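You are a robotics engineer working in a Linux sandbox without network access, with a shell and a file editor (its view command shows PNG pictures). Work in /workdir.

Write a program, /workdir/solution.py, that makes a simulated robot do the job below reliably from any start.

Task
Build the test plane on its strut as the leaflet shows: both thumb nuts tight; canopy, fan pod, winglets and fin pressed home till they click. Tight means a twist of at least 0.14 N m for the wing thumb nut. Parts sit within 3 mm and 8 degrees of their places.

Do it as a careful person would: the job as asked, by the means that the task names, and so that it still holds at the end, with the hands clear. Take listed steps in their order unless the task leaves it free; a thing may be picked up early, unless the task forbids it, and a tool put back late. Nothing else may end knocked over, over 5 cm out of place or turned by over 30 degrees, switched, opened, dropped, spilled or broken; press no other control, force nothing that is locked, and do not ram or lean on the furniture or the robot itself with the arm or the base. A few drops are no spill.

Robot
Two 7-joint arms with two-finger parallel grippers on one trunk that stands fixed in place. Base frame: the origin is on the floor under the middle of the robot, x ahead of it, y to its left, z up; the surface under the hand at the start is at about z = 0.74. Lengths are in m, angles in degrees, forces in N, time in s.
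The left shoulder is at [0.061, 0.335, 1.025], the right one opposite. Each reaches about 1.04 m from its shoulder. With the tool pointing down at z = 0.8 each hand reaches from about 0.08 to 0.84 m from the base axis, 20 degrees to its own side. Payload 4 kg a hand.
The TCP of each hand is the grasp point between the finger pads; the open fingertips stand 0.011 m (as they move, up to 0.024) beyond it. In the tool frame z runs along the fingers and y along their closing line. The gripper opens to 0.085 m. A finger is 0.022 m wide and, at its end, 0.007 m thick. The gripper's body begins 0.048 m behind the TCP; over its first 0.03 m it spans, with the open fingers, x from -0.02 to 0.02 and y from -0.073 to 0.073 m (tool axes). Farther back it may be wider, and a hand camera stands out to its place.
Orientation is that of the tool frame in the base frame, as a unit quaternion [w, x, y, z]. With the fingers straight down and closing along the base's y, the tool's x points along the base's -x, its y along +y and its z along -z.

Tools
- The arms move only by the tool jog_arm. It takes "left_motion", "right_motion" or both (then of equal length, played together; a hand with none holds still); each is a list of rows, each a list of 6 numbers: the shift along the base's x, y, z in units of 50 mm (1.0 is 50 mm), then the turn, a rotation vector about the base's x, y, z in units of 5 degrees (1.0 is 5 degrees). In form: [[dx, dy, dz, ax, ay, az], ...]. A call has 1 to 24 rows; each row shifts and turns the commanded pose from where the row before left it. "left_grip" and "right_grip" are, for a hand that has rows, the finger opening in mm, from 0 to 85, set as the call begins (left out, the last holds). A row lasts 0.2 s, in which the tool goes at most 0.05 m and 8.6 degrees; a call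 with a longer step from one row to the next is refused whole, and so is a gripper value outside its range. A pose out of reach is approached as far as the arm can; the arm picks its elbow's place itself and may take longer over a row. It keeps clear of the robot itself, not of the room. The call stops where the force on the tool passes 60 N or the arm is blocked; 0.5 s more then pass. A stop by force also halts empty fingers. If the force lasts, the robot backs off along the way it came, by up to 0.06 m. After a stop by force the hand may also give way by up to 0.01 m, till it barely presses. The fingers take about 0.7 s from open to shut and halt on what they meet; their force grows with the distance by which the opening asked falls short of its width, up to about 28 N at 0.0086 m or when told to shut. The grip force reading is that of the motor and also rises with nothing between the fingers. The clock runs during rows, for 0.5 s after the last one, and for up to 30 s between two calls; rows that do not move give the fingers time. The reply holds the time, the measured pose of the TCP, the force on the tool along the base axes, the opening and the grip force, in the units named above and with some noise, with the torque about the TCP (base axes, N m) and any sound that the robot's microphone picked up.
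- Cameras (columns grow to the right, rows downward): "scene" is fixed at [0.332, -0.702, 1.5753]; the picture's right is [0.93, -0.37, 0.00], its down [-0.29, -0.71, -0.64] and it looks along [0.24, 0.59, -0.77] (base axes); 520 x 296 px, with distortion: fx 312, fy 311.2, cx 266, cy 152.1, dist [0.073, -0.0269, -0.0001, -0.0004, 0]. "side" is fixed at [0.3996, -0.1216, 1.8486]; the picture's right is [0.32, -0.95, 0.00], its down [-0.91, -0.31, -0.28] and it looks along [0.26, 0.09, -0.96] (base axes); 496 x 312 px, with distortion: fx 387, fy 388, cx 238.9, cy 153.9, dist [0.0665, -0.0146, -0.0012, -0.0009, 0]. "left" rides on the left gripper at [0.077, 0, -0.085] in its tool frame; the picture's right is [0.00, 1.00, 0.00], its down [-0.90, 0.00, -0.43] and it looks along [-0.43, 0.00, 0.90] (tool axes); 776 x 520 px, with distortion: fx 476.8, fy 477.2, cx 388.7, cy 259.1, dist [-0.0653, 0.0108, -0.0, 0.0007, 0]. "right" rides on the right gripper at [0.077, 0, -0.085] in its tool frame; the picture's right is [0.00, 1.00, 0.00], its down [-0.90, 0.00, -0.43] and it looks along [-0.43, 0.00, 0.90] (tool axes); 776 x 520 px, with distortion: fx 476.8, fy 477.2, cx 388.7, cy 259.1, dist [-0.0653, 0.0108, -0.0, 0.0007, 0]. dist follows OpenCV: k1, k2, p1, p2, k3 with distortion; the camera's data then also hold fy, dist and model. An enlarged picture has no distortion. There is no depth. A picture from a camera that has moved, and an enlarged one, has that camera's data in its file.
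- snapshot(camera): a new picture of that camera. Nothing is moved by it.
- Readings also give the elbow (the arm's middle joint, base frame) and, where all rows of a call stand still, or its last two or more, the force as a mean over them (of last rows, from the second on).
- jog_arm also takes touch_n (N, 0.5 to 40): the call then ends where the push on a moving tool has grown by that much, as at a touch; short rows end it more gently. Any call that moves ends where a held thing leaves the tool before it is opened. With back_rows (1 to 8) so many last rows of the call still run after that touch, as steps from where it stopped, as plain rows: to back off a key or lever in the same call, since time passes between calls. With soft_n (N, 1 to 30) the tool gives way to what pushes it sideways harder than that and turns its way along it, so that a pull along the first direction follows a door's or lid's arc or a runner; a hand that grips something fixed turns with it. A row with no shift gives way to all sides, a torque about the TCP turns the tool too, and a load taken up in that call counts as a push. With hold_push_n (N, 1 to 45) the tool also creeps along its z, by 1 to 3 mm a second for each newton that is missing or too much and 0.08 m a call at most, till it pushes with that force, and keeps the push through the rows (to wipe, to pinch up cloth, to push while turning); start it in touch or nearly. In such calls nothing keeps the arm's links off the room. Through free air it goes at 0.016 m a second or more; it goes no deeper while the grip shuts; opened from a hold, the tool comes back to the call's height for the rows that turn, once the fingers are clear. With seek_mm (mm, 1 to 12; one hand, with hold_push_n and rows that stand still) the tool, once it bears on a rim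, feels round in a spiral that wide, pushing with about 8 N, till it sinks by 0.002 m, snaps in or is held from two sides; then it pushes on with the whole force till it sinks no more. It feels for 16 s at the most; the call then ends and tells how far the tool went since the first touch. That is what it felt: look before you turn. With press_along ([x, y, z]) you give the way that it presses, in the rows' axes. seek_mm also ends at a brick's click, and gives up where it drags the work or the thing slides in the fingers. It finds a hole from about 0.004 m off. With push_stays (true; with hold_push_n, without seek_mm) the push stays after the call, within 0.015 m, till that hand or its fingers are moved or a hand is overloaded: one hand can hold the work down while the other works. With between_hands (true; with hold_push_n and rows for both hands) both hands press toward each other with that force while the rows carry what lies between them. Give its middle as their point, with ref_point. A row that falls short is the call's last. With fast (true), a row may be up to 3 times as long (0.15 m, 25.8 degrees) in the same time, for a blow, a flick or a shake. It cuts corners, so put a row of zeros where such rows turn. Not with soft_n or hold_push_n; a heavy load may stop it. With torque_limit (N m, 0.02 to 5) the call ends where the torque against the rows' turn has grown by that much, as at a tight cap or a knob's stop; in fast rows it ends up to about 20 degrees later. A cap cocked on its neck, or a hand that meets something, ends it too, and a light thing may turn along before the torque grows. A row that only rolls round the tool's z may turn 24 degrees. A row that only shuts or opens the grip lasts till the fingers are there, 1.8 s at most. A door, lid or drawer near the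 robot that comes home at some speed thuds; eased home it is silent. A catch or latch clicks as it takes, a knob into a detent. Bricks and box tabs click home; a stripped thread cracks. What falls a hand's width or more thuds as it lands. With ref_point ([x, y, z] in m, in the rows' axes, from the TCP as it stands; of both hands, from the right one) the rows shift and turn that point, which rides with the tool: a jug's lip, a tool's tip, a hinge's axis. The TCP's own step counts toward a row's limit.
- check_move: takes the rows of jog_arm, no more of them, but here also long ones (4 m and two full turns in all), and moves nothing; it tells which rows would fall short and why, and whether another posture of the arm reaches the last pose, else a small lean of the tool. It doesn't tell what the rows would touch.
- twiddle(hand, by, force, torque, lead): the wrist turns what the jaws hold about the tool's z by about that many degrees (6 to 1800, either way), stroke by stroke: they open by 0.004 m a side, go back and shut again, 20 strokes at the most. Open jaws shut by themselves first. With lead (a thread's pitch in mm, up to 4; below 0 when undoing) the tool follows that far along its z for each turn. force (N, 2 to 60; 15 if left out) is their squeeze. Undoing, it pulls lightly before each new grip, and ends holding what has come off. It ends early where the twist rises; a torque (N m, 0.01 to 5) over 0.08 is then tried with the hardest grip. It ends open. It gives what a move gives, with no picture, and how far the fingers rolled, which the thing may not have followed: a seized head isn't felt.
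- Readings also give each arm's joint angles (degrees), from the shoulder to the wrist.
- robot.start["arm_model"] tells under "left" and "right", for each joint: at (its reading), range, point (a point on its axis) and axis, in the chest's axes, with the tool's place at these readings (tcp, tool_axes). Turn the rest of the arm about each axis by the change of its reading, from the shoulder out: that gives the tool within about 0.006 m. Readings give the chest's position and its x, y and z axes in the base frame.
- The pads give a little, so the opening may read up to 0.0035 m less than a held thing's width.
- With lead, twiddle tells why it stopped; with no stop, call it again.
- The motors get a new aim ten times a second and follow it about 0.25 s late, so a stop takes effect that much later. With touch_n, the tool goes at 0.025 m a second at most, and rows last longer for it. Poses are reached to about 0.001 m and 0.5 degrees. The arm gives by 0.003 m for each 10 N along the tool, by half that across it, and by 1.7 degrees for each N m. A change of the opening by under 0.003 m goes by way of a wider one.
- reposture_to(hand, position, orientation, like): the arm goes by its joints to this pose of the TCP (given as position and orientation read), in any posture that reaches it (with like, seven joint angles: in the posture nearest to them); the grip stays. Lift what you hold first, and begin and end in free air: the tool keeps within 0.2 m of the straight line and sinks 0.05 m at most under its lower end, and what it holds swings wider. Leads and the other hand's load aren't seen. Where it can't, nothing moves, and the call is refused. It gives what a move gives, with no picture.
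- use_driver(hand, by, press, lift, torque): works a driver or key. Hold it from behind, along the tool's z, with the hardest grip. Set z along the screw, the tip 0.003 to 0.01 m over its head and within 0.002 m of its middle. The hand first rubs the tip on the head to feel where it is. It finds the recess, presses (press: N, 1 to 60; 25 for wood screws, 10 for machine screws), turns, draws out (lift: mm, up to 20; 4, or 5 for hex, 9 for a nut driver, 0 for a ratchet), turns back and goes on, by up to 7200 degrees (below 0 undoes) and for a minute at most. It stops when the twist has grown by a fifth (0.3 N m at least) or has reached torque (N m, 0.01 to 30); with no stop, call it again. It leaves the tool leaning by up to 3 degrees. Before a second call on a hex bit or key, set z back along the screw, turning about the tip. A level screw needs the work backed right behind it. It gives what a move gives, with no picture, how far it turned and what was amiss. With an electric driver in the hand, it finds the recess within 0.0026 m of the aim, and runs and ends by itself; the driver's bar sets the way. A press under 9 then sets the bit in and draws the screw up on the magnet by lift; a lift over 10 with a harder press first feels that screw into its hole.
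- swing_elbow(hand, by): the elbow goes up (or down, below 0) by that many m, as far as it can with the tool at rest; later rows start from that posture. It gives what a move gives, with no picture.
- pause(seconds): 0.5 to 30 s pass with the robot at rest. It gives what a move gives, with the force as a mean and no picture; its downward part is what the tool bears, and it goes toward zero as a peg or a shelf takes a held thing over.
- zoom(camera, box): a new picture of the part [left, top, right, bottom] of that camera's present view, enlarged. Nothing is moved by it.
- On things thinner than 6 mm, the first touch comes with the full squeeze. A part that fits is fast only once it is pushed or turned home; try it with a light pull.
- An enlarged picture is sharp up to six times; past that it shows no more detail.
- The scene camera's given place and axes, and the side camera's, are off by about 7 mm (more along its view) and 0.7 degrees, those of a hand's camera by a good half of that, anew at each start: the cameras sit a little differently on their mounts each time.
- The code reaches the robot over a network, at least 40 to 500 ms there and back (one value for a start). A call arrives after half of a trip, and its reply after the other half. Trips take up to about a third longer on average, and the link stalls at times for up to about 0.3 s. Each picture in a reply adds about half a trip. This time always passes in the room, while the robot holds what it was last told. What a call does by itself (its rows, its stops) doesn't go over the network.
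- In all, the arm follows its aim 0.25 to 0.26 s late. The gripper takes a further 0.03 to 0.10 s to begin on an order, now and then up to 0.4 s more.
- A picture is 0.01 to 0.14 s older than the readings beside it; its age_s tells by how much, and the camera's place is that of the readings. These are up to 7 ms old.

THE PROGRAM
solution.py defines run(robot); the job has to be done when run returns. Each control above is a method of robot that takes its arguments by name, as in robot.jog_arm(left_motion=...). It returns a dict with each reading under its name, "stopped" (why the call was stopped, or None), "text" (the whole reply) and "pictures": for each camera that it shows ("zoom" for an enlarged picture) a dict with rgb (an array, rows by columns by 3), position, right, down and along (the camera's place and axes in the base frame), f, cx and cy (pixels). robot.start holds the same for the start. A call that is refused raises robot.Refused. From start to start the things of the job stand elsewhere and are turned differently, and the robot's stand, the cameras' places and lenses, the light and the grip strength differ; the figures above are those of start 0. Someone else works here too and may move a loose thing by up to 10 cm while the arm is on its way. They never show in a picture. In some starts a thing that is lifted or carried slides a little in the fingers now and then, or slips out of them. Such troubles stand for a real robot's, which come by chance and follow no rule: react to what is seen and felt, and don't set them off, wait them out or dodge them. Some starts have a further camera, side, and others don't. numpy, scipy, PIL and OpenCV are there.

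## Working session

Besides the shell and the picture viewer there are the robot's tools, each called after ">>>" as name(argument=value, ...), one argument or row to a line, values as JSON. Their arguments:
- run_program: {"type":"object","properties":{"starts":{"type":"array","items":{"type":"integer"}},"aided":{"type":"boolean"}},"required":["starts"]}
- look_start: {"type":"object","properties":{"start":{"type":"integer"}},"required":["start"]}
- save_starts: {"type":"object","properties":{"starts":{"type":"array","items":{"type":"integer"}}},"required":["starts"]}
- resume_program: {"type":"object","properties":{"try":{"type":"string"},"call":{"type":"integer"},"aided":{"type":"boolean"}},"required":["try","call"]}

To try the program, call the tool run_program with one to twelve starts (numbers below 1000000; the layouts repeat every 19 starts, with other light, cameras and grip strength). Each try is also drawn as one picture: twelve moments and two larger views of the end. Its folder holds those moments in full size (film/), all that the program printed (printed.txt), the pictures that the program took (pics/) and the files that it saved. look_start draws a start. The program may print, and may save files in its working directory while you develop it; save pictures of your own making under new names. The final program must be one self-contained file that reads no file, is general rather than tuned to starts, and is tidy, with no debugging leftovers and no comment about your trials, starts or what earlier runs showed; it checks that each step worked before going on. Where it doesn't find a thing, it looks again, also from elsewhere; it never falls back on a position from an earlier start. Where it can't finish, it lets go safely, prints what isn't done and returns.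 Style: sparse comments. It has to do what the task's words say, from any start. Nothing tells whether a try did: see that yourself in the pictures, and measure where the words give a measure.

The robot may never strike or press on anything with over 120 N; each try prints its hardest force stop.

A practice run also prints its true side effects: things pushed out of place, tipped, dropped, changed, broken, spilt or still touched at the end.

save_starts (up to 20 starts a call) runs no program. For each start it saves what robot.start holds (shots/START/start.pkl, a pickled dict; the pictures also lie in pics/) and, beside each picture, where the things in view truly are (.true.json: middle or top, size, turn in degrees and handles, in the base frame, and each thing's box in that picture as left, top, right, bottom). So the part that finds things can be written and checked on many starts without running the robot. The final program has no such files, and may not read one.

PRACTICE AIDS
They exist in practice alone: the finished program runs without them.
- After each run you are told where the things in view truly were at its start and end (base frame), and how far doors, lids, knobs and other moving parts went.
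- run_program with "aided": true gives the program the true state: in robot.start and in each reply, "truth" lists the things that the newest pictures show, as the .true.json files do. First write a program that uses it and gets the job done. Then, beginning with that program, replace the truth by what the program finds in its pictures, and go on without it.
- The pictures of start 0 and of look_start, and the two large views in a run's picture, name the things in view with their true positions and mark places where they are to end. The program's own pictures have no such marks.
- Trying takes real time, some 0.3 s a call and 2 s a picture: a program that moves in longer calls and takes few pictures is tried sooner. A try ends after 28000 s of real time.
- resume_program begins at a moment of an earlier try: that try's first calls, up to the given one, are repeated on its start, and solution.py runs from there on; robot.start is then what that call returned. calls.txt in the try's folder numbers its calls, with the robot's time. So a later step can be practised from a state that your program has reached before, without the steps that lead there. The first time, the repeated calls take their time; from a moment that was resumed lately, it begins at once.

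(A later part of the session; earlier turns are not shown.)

View /workdir/pics/m.png

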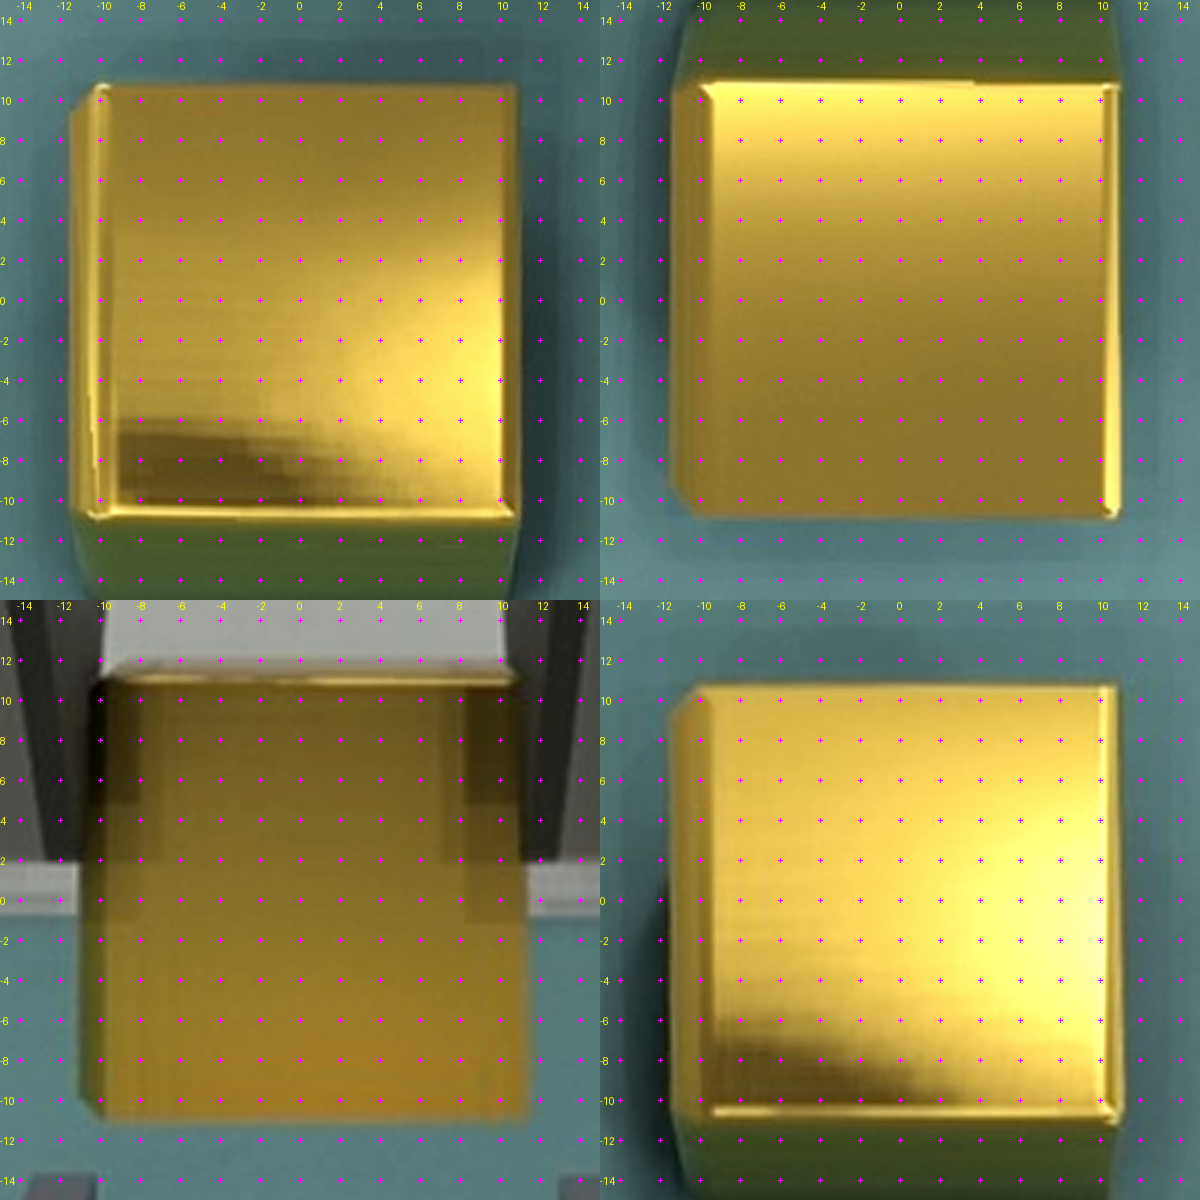

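```bash
cd /workdir && cp -r src old/src_049 && wc -l src/*.py && cat src/b_shapes.py && cat src/c_vision.py
```

```text
   251 src/a_geometry.py
   136 src/b_shapes.py
   242 src/c_vision.py
   294 src/d_hand.py
   429 src/e_scene.py
   450 src/f_plan.py
   555 src/g_build.py
  2357 total


# ------------------------------------------------- the kit, in mm, x forward

def blade(outline, half, colour):
    return Solid([(x, s * half, z) for x, z in outline for s in (1, -1)], colour)


def tube(x0, x1, z, r, colour, edges=True):
    return Solid([(x, a, z + b) for a, b, _ in ring(0, 0, 0, r, 24) for x in (x0, x1)], colour, edges)


def brick(half_x, half_y, height, corner, colour):
    return Shape([Solid(np.vstack([oblong(0, 0, z, half_x, half_y, corner) for z in (0, height)]), colour)])


def fuselage_shape():
    def rib(x, half, top, depth):
        section = (0.8, 0), (1, 0.3), (1, 0.7), (0.6, 1)
        return [(x, s * half * w, top - depth * d) for s in (1, -1) for w, d in section]

    body = (rib(-128, 9.5, 0, 15) + rib(-90, 17, 0, 26) + rib(-35, 24, 0, 36) + rib(138, 24, 0, 36)
            + rib(154, 20.5, -2, 31) + rib(166, 12, -6, 22))
    solids = [Solid(body, "white", False), Solid(rib(166, 12, -6, 22) + rib(177, 2, -15, 4), "orange", False),
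              tube(-161, -128, -7, 5, "dark", False), box((-200.6, -160.9), 21.9, (-13.5, 0), "dark"),
              box((46.2, 139.9), 15.9, (0, 5.3), "wood"), box(60.2, 34.5, (-80, -74), "white", False),
              box(20, 7, (-74, -30), "white", False)]
    for s in (1, -1):
        solids += [box(24, sorted((s * 20.9, s * 48.1)), (-6, 0.01), "white"),
                   rod(STUD_X, s * STUD_Y, [(0, 2), (21, 2)], "white", False, 8),
                   rod(TAIL_X, s * 16, [(0, 2), (4, 2), (8, 0.8)], "white", False, 8)]
    holes = [(-56.35, 0, 0, 12, 6.1), (-92.4, 0, 0, 12, 6.1), (-117.5, 0, 0, 3, 3), (58.8, 0, 5.3, 7.35, 12.3),
             (TRAY_X, 0, 5.3, 22.5, 11.8), (127.35, 0, 5.3, 7.3, 11.3), (TAIL_X, 0, 0, 10, 2.2)]
    return Shape(solids, [(oblong(*h), EZ) for h in holes], 2)


def wing_shape():
    def rib(y, front, back, thick):
        foil = (0, .3), (.03, 0), (1, 0), (1, .08), (.7, .6), (.45, .93), (.3, 1), (.15, .88), (.05, .62)
        return [(front + (back - front) * u, y, thick * v) for u, v in foil]

    root, band, tip = (25.1, -33.2, 7.9), (19.4, -28.6, 7.5), (17.3, -26.9, 7.3)
    solids = [Solid(rib(50, *root) + rib(-50, *root) + rib(112, *band) + rib(-112, *band), "white"),
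              Solid(np.r_[oblong(-2.2, 0, 22.6, 20, 9, 3), oblong(-2.2, 0, 2, 21, 9.5, 3)], "white")]
    marks = [(oblong(-2.1, 0, 22.6, 10, 2.8), EZ)]
    for s in (1, -1):
        solids += [Solid(rib(s * 112, *band) + rib(s * 135.2, *tip), "orange"),
                   box((-25.9, 16), sorted((s * 135.2, s * 147.2)), (0, 10.7), "orange")]
        marks += [(oblong(-4.1, s * 141.2, 10.7, 8.9, 2.6), EZ), (ring(0, s * STUD_Y, 9.2, 8.7), EZ),
                  (ring(0, s * STUD_Y, 9.2, 3, 12), EZ)]
    return Shape(solids, marks, 2)


def tailplane_shape():
    outline = (20.2, 22.1), (6.1, 62.3), (-18.1, 62.3), (-20.2, 22.1)
    plate = Solid([(x, s * y, z) for x, y in outline for s in (1, -1) for z in (0, 4.5)], "orange")
    return Shape([plate], [(oblong(0, 0, 4.5, 9.3, 2.2), EZ)] + [(ring(0, y, 4.5, 2.3, 12), EZ) for y in (16, -16)])


def canopy_shape():
    front = (0, 50.4, 18.8), (8, 50.4, 18.8), (15.5, 47.4, 18.4), (20.4, 40.6, 16.3), (23, 30, 7)
    rear = (0, 50.4, 18.8), (16, 49.5, 18.8), (20.4, 44.7, 16.3), (23, 37, 7)
    levels = [oblong(s * x / 2, 0, z, x / 2, y, 5.4) for s, end in ((1, front), (-1, rear)) for z, x, y in end]
    return Shape([Solid(np.vstack(levels), "navy")], [(oblong(0, 0, 0, 47.9, 16.4), -EZ)])


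def servo_shape():
    ears = [box(x, 5.9, (15, 17.1), "dark") for x in ((-16, -11.4), (11.4, 16))]
    labels = [box(8, y, (4, 11), "yellow", False) for y in ((-5.9, -5.8), (5.8, 5.9))]
    horn = [rod(5.5, 0, [(22.4, 5.7), (28, 5.7)], "dark"), rod(5.5, 0, [(28, 5.7), (29.5, 5.7)], "white")]
    return Shape(ears + labels + [box(11.4, 5.9, (0, 22.4), "dark")] + horn, gap=1)


def rack_shape():
    return Shape([box(24, (-152, 72), (0, 17), "dark")], [(oblong(0, 50.3, 17, 10, 3.5), EZ)], 2)


STUD_X, STUD_Y, TAIL_X, TRAY_X = 3.8, 38.0, -180.75, 93.05
DECK_HEIGHT, THREAD_PITCH = 80 * MM, 0.8 * MM
FUSELAGE, RACK = fuselage_shape(), rack_shape()
SHAPES = {
    "nose weight": brick(7, 11, 22, 0.3, "yellow"),
    "battery": brick(22, 11.5, 29.5, 1.5, "yellow"),
    "receiver": brick(7, 12, 29.6, 1.2, "green"),
    "servo": servo_shape(),
    "canopy": canopy_shape(),
    "tailplane": tailplane_shape(),
    "wing": wing_shape(),
    "thumb nut": Shape([rod(0, 0, [(3.5, 9.85), (11.6, 9.85)], "red", n=24), rod(0, 0, [(0, 6.2), (3.5, 6.2)], "red")],
                       [(ring(0, 0, 11.6, 2.9, 12), EZ)]),
    "winglet": Shape([blade([(-16, 6.3), (16, 6.3), (-7.8, 38.1), (-21.1, 38.1)], 2, "red"),
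                      box(8, 2, (0, 6.3), "red")], gap=1),
    "fan pod": Shape([tube(-20, 14, 31, 15, "dark"), tube(14, 21.1, 31, 15.4, "orange"),
                      box(13.7, 4.5, (10.4, 17), "dark"), box(9, 2.4, (0, 10.4), "dark")]),
    "aerial": Shape([rod(0, 0, [(9.6, 4.9), (24.5, 4.9), (29.3, 3.3)], "dark"),
                     rod(0, 0, [(29.3, 3.3), (54, 2.9), (56, 1.8)], "dark"),
                     rod(0, 0, [(0, 2.4), (9.6, 2.4)], "yellow")], gap=1),
    "fin": Shape([blade([(-20, 12.4), (20, 12.4), (-6, 68.5), (-24, 68.5)], 2, "navy"),
                  box(9, 2, (0, 12.4), "navy")], gap=1),
}
# Only these marks tell the top of a brick from its bottom.
LABELS = {"battery": Shape([box(1, 1, 1, edges=False)], [(ring(x, 0, 29.5, 1.55, 12), EZ) for x in (17.2, -17.2)]),
          "receiver": Shape([box(1, 1, 1, edges=False)], [(oblong(0, 0, 29.6, 2.5, 1.3), EZ)], 0.5)}


# ---------------------------------------------------------------- the hand

CAMERA_IN_TOOL = pose([0.0768, 0, -0.0843], turn(EY, -25.42) @ turn(EZ, 90))


def tip_beyond(opening):
    """How far the fingertips stand beyond the TCP (mm) at this opening (mm)."""
    return np.sqrt(57.15 ** 2 - (opening / 2 - 6) ** 2) - 32.4


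@functools.cache
def gripper(opening, whole=True):
    """The fingers in the tool frame, with or without the wrist and camera behind them."""
    w, tip = opening / 2, tip_beyond(opening)
    elbow = 68 + w * 0.12, -62 - w * 0.55

    def link(half, *outline):
        return [Solid([(x, s * y, z) for y, z in outline for x in (half, -half)], edges=False) for s in (1, -1)]

    pad = [(x * a, u, tip - h) for a, h in ((7, 0), (9.8, 1.2), (11, 4), (11, 37.5)) for x in (1, -1) for u in (0, 6.7)]
    solids = [Solid([(x, s * (w + u), z) for x, u, z in pad], edges=False) for s in (1, -1)]
    solids += link(13, (w + 6, tip - 6), (w + 12, tip - 6), (w + 14, tip - 12), (w + 14, tip - 40), (w + 6, tip - 40))
    solids += link(18, (w, tip - 38), (w + 14, tip - 38), (w + 32, tip - 45), (w + 33, tip - 56), elbow,
                   (elbow[0] - 6, elbow[1] - 10), (30, -100), (5, -85), (w - 1, tip - 50))
    if whole:
        camera = [(x, y, z) for x, z in ((63, -95), (89, -81), (100, -104), (73, -116), (38, -126), (38, -114))
                  for y in (21, -21)]
        solids += [box(19.5, 32, (-100, -49), edges=False), rod(0, 0, [(-98, 39), (-310, 44)], edges=False, n=12),
                   Solid(camera, edges=False), box((-57, 82), 47, (-168, -140), edges=False),
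                   box((-56, -35), 20, (-120, -78), edges=False)]
    return Shape(solids)


# ------------------------------------------------------------------ vision

# Log ratios red/green and green/blue against the mat, with their spreads.
COLOURS = {"mat": (0, 0, 0.07, 0.06), "white": (0.33, 0.02, 0.06, 0.05), "dark": (0.3, -0.03, 0.07, 0.06),
           "wood": (0.4, 0.21, 0.05, 0.06), "navy": (0.12, -0.3, 0.14, 0.08), "green": (-0.33, 0.32, 0.17, 0.09),
           "red": (1.35, 0.09, 0.3, 0.09), "orange": (0.98, 0.62, 0.14, 0.16), "yellow": (0.45, 0.85, 0.13, 0.24)}
CODE = {name: i for i, name in enumerate(COLOURS)}
ALIKE = np.eye(len(COLOURS))
ALIKE[CODE["navy"], CODE["dark"]] = ALIKE[CODE["white"], CODE["dark"]] = ALIKE[CODE["wood"], CODE["white"]] = 0.4
# Glare makes yellow look as pale as wood.
ALIKE[CODE["yellow"], CODE["wood"]] = 0.7
KIN = [{"dark", "navy"}, {"red", "orange"}, {"orange", "yellow"}, {"yellow", "wood"}, {"green"}, {"white", "wood"}]
BLANK = 255
Edges = collections.namedtuple("Edges", "at pixels normal offset strength scale")
Fit = collections.namedtuple("Fit", "T score count")


class View:
    """A picture with its camera; `mount` corrects the camera's stated pose, and the `known` things may show in it."""

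    def __init__(self, picture, mount):
        axes = np.array([picture["right"], picture["down"], picture["along"]]).T
        self.stated = pose(picture["position"], Rotation.from_matrix(axes).as_matrix())
        self.f = np.array([picture["f"], picture.get("fy", picture["f"])])
        self.c = np.array([picture["cx"], picture["cy"]])
        self.dist = np.array(picture.get("dist", np.zeros(5)), float)
        self.rgb = picture["rgb"]
        self.size = np.array(self.rgb.shape[1::-1])
        self.mount, self.blockers, self.known = mount, [], []
        self._tones = {}

    @property
    def T(self):
        return self.stated @ self.mount

    def coarse(self, point, pixel):
        """The view scaled down so that a pixel spans that length at the point."""
        n = max(1, int(pixel * self.f[0] / norm(point - self.T[:3, 3])))
        view = copy.copy(self)
        view.colours = self.colours[::n, ::n]
        view.f, view.c, view.size = self.f / n, self.c / n, np.array(view.colours.shape[::-1])
        return view

    def project(self, points):
        q = apply(inv(self.T), points)
        n = q[..., :2] / np.maximum(q[..., 2:], 1e-3)
        x, y = np.clip(n[..., 0], -2, 2), np.clip(n[..., 1], -2, 2)
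        k1, k2, p1, p2 = self.dist[:4]
        r2 = x * x + y * y
        k = 1 + k1 * np.minimum(r2, 1.5) + k2 * np.minimum(r2, 1.5) ** 2
        return np.stack([x * k + 2 * p1 * x * y + p2 * (r2 + 2 * x * x),
                         y * k + 2 * p2 * x * y + p1 * (r2 + 2 * y * y)], -1) * self.f + self.c

    def on_level(self, pixels, z):
        K = np.array([[self.f[0], 0, self.c[0]], [0, self.f[1], self.c[1]], [0, 0, 1]])
        n = cv2.undistortPoints(np.array(pixels, float).reshape(-1, 1, 2), K, self.dist)[:, 0]
        T = self.T
        rays = np.c_[n, np.ones(len(n))] @ T[:3, :3].T
        return T[:3, 3] + rays * ((z - T[2, 3]) / np.minimum(rays[:, 2], -1e-3))[:, None]

    def inside(self, pixels):
        return np.all((pixels >= 2) & (pixels < self.size - 3), axis=-1)

    def hidden(self, points, others):
        hidden = ~self.inside(self.project(points))
        for shape, T in self.blockers + list(others):
            back = inv(T)
            hidden |= shape.hides(apply(back, points), apply(back, self.T[:3, 3]), 0.3 * MM)
        return hidden

    def tones(self, blur):
        """Log brightness and two colour contrasts, which shadows change little."""
        if blur not in self._tones:
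            logs = np.log(cv2.GaussianBlur(self.rgb.astype(np.float32), (0, 0), blur) + 40)
            mix = np.array([[0.33, 0.33, 0.33], [1.0, -1.0, 0], [0.5, 0.5, -1.0]], np.float32)
            self._tones[blur] = logs @ mix.T
        return self._tones[blur]

    def colours(self):
        logs = np.log(cv2.GaussianBlur(self.rgb.astype(np.float32), (0, 0), 0.6) + 8)
        teal = (logs[..., 1] - logs[..., 0] > 0.15) & (np.abs(logs[..., 1] - logs[..., 2]) < 0.22)
        logs -= np.median(logs[teal], axis=0) if teal.mean() > 0.02 else np.log([85, 120, 118])
        a, b = logs[..., 0] - logs[..., 1], logs[..., 1] - logs[..., 2]
        codes = np.argmin([((a - a0) / sa) ** 2 + ((b - b0) / sb) ** 2 + 2 * np.log(sa * sb)
                           for a0, b0, sa, sb in COLOURS.values()], axis=0).astype(np.uint8)
        light = logs.mean(2)
        plain = (codes == CODE["white"]) | (codes == CODE["dark"]) | ((codes == CODE["mat"]) & (light < -1.15))
        codes[plain] = np.where(light > 0, CODE["white"], CODE["dark"])[plain]
        return codes

    def paint(self, shape, T, canvas, origin=0):
        """Draws the shape's solids in their colour codes, the nearer over the farther."""
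        eye = apply(inv(T), self.T[:3, 3])
        pixels = (8 * (self.project(apply(T, shape.corners)) - origin)).astype(np.int32)
        pieces = zip(shape.solids, np.split(pixels, np.cumsum([len(s.corners) for s in shape.solids])))
        for solid, corners in sorted(pieces, key=lambda piece: -norm(piece[0].corners.mean(0) - eye)):
            cv2.fillConvexPoly(canvas, cv2.convexHull(corners), CODE[solid.colour], shift=3)
        return canvas

    def uncovered(self, others):
        """The pixels that are hidden neither by the fingers nor by the other things."""
        canvas = np.full(self.size[::-1], BLANK, np.uint8)
        for shape, T in self.blockers:
            self.paint(shape, T, canvas)
        canvas = cv2.erode(canvas, np.ones((7, 7)))
        for shape, T in others:
            if apply(inv(self.T), T[:3, 3])[2] > 0:
                self.paint(shape, T, canvas)
        return cv2.erode(canvas, np.ones((5, 5))) == BLANK

    def patch(self, shape, T, free):
        """The shape drawn, the picture's colours and the free pixels, cut out with a border; and the cut's corner."""
        pixels = self.project(apply(T, shape.corners))
        border = int(6 * MM * self.f[0] / norm(T[:3, 3] - self.T[:3, 3])) + 1
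        x0, y0 = low = np.clip(pixels.min(0) - border, 0, self.size).astype(int)
        x1, y1 = np.clip(pixels.max(0) + border + 1, 0, self.size).astype(int)
        drawn = np.full((y1 - y0, x1 - x0), BLANK, np.uint8)
        if drawn.size:
            self.paint(shape, T, drawn, low)
        return drawn, self.colours[y0:y1, x0:x1], free[y0:y1, x0:x1], low, border


def shades(colours):
    """The codes under which the colours may show."""
    return np.flatnonzero(ALIKE[[CODE[c] for c in colours]].max(0) > 0.5)


def likeness(sights, shape, T, on_mat=True):
    """How well the colours in (view, free pixels) pairs agree with the shape, 0 to 1, and the area seen of it."""
    odd = np.full(len(COLOURS), 0.5 * on_mat)
    odd[[CODE[s.colour] for s in shape.solids]], odd[CODE["mat"]] = on_mat, 0
    right, area, spilt = np.zeros(len(COLOURS)), np.zeros(len(COLOURS)), 0
    for view, free in sights:
        drawn, colours, free, _, border = view.patch(shape, T, free)
        inner = (drawn != BLANK) & free
        if inner.any():
            around = cv2.blur((drawn != BLANK).astype(np.float32), (2 * border - 1,) * 2) > 0.001
            pixel = (norm(T[:3, 3] - view.T[:3, 3]) / view.f[0]) ** 2
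            right += np.bincount(drawn[inner], ALIKE[drawn[inner], colours[inner]], len(COLOURS)) * pixel
            area += np.bincount(drawn[inner], None, len(COLOURS)) * pixel
            spilt += odd[colours[around & free & ~inner]].sum() * pixel
    worst = np.min((right + 15 * MM ** 2) / (0.4 * area + 15 * MM ** 2), initial=1) if on_mat else 1
    return worst * right.sum() / (area.sum() + spilt + 20 * MM ** 2), area.sum()


def blobs(view, free, colours, height, on_mat=True):
    """Connected patches of the colours: their areas, and their middles on the level of `height`."""
    mask = (np.isin(view.colours, shades(colours)) & free).astype(np.uint8)
    mask = cv2.morphologyEx(cv2.morphologyEx(mask, cv2.MORPH_CLOSE, np.ones((3, 3))), cv2.MORPH_OPEN, np.ones((3, 3)))
    count, labels, stats, middles = cv2.connectedComponentsWithStats(mask)
    rim = cv2.dilate(labels.astype(np.float32), np.ones((9, 9))).astype(int) * (free & (labels == 0))
    green = np.bincount(rim[view.colours == CODE["mat"]], None, count) / (np.bincount(rim.ravel(), None, count) + 1)
    points = view.on_level(middles.clip(0, view.size), height)
    areas = stats[:, cv2.CC_STAT_AREA] * (norm(points - view.T[:3, 3]) / view.f[0]) ** 2
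    return [(areas[i], points[i]) for i in range(1, count) if green[i] > 0.45 or not on_mat]


def onto_blob(view, free, shape, T, colours, point):
    """Slides the shape over the table until what is visible of its colours has its middle at the point."""
    for _ in range(3):
        drawn, _, clear, origin, _ = view.patch(shape, T, free)
        rows, columns = np.nonzero(np.isin(drawn, [CODE[c] for c in colours]) & clear)
        if not len(rows):
            break
        shift = point - view.on_level(origin + [columns.mean(), rows.mean()], point[2])[0]
        T = shifted(T, shift)
        if norm(shift) < 3 * MM:
            break
    return T


def find_edges(view, shape, T, reach, others):
    """For the shape's visible edge points: the picture's edge nearest to each, across the edge."""
    eye = view.T[:3, 3]
    seen = shape.seen_edges(apply(inv(T), eye))
    seen = seen[~view.hidden(apply(T, shape.at[seen]), others)]
    at, along = apply(T, shape.at[seen]), shape.along[seen] @ T[:3, :3].T
    pixels = view.project(at)
    tangent = view.project(at + 0.1 * MM * along) - pixels
    scale = view.f[0] / norm(apply(T, shape.middle) - eye)
    keep = norm(tangent) > 0.025 * MM * scale
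    at, pixels, tangent = at[keep], pixels[keep], unit(tangent[keep])
    if len(at) < 3:
        return None
    normal = tangent[:, ::-1] * [1, -1]
    span = max(reach * scale, 2.0)
    blur = 0.7 if span < 8 else 1.2 if span < 20 else 2.4
    step = max(0.5, span / 16)
    offsets = np.arange(-int(span / step) - 2, int(span / step) + 3) * step
    profile = 0
    for slide in (-1.5, 0, 1.5):
        grid = ((pixels + slide * blur * tangent)[:, None] + offsets[:, None] * normal[:, None]).astype(np.float32)
        profile = profile + cv2.remap(view.tones(blur), grid[..., 0], grid[..., 1], cv2.INTER_LINEAR,
                                      borderMode=cv2.BORDER_REPLICATE) / 3
    slope = norm(profile[:, 2:] - profile[:, :-2]) / (2 * step) * blur
    before, middle, after = slope[:, :-2], slope[:, 1:-1], slope[:, 2:]
    offsets = offsets[2:-2]
    merit = np.where((middle >= before) & (middle > after), np.sqrt(middle), 0) * np.exp(-0.7 * (offsets / span) ** 2)
    best = np.arange(len(at)), merit.argmax(1)
    bend = before[best] - 2 * middle[best] + after[best]
    offset = offsets[best[1]] + step * np.clip(0.5 * (before[best] - after[best]) / np.minimum(bend, -1e-9), -1, 1)
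    strength = np.where(merit[best] > 0, np.clip((middle[best] - 0.006) / 0.03, 0, 1), 0)
    return Edges(at, pixels, normal, offset, strength, scale)


def fit_edges(views, shape, T, slack, reaches, others=(), mount_slack=None):
    """Moves the shape onto the edges in the views. `slack` holds, column by column, the shifts and turns
    (m, rad) that may be expected. With `mount_slack`, the camera's mount is fitted as well."""
    slack = np.diag(slack) if np.ndim(slack) == 1 else slack
    k = slack.shape[1]
    total = np.zeros(k + 6)
    for reach in reaches:
        centre, rows = apply(T, shape.middle), []
        for view in views:
            e, C = find_edges(view, shape, T, reach * MM, others), view.T
            if e is None:
                continue
            J = np.stack([((view.project(e.at + 1e-4 * a) - e.pixels) * e.normal).sum(1) for a in np.eye(3)], 1)
            J /= 1e-4 * e.scale
            A = np.zeros((len(J), len(total)))
            A[:, :k] = np.c_[J, np.cross(e.at - centre, J)] @ slack
            if mount_slack is not None:
                A[:, k:] = -np.c_[J @ C[:3, :3], np.cross(e.at - C[:3, 3], J) @ C[:3, :3]] * mount_slack
            rows.append(np.c_[A, e.offset / e.scale, e.strength])
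        if not rows:
            return Fit(T, 0.0, 0)
        rows = np.vstack(rows)
        A, r, strength = rows[:, :-2], rows[:, -2], rows[:, -1]
        step = np.zeros(len(total))
        for width in np.array([0.8, 0.5, 0.35, 0.3, 0.3]) * reach * MM:
            w = strength / (1 + ((r - A @ step) / width) ** 2) ** 2 / max(2 * width, 0.6 * MM) ** 2
            step = np.linalg.solve(A.T @ (A * w[:, None]) + np.eye(len(total)), A.T @ (w * r) - total)
        total += step
        move = slack @ step[:k]
        T = shifted(turned(T, turn(move[3:], np.degrees(1)), centre), move[:3])
        if mount_slack is not None:
            move = step[k:] * mount_slack
            views[0].mount[:] = views[0].mount @ pose(move[:3], turn(move[3:], np.degrees(1)))
    return Fit(T, np.mean(np.minimum(1, 2 * strength) * np.exp(-0.5 * ((r - A @ step) / (0.4 * MM)) ** 2)), len(r))
```

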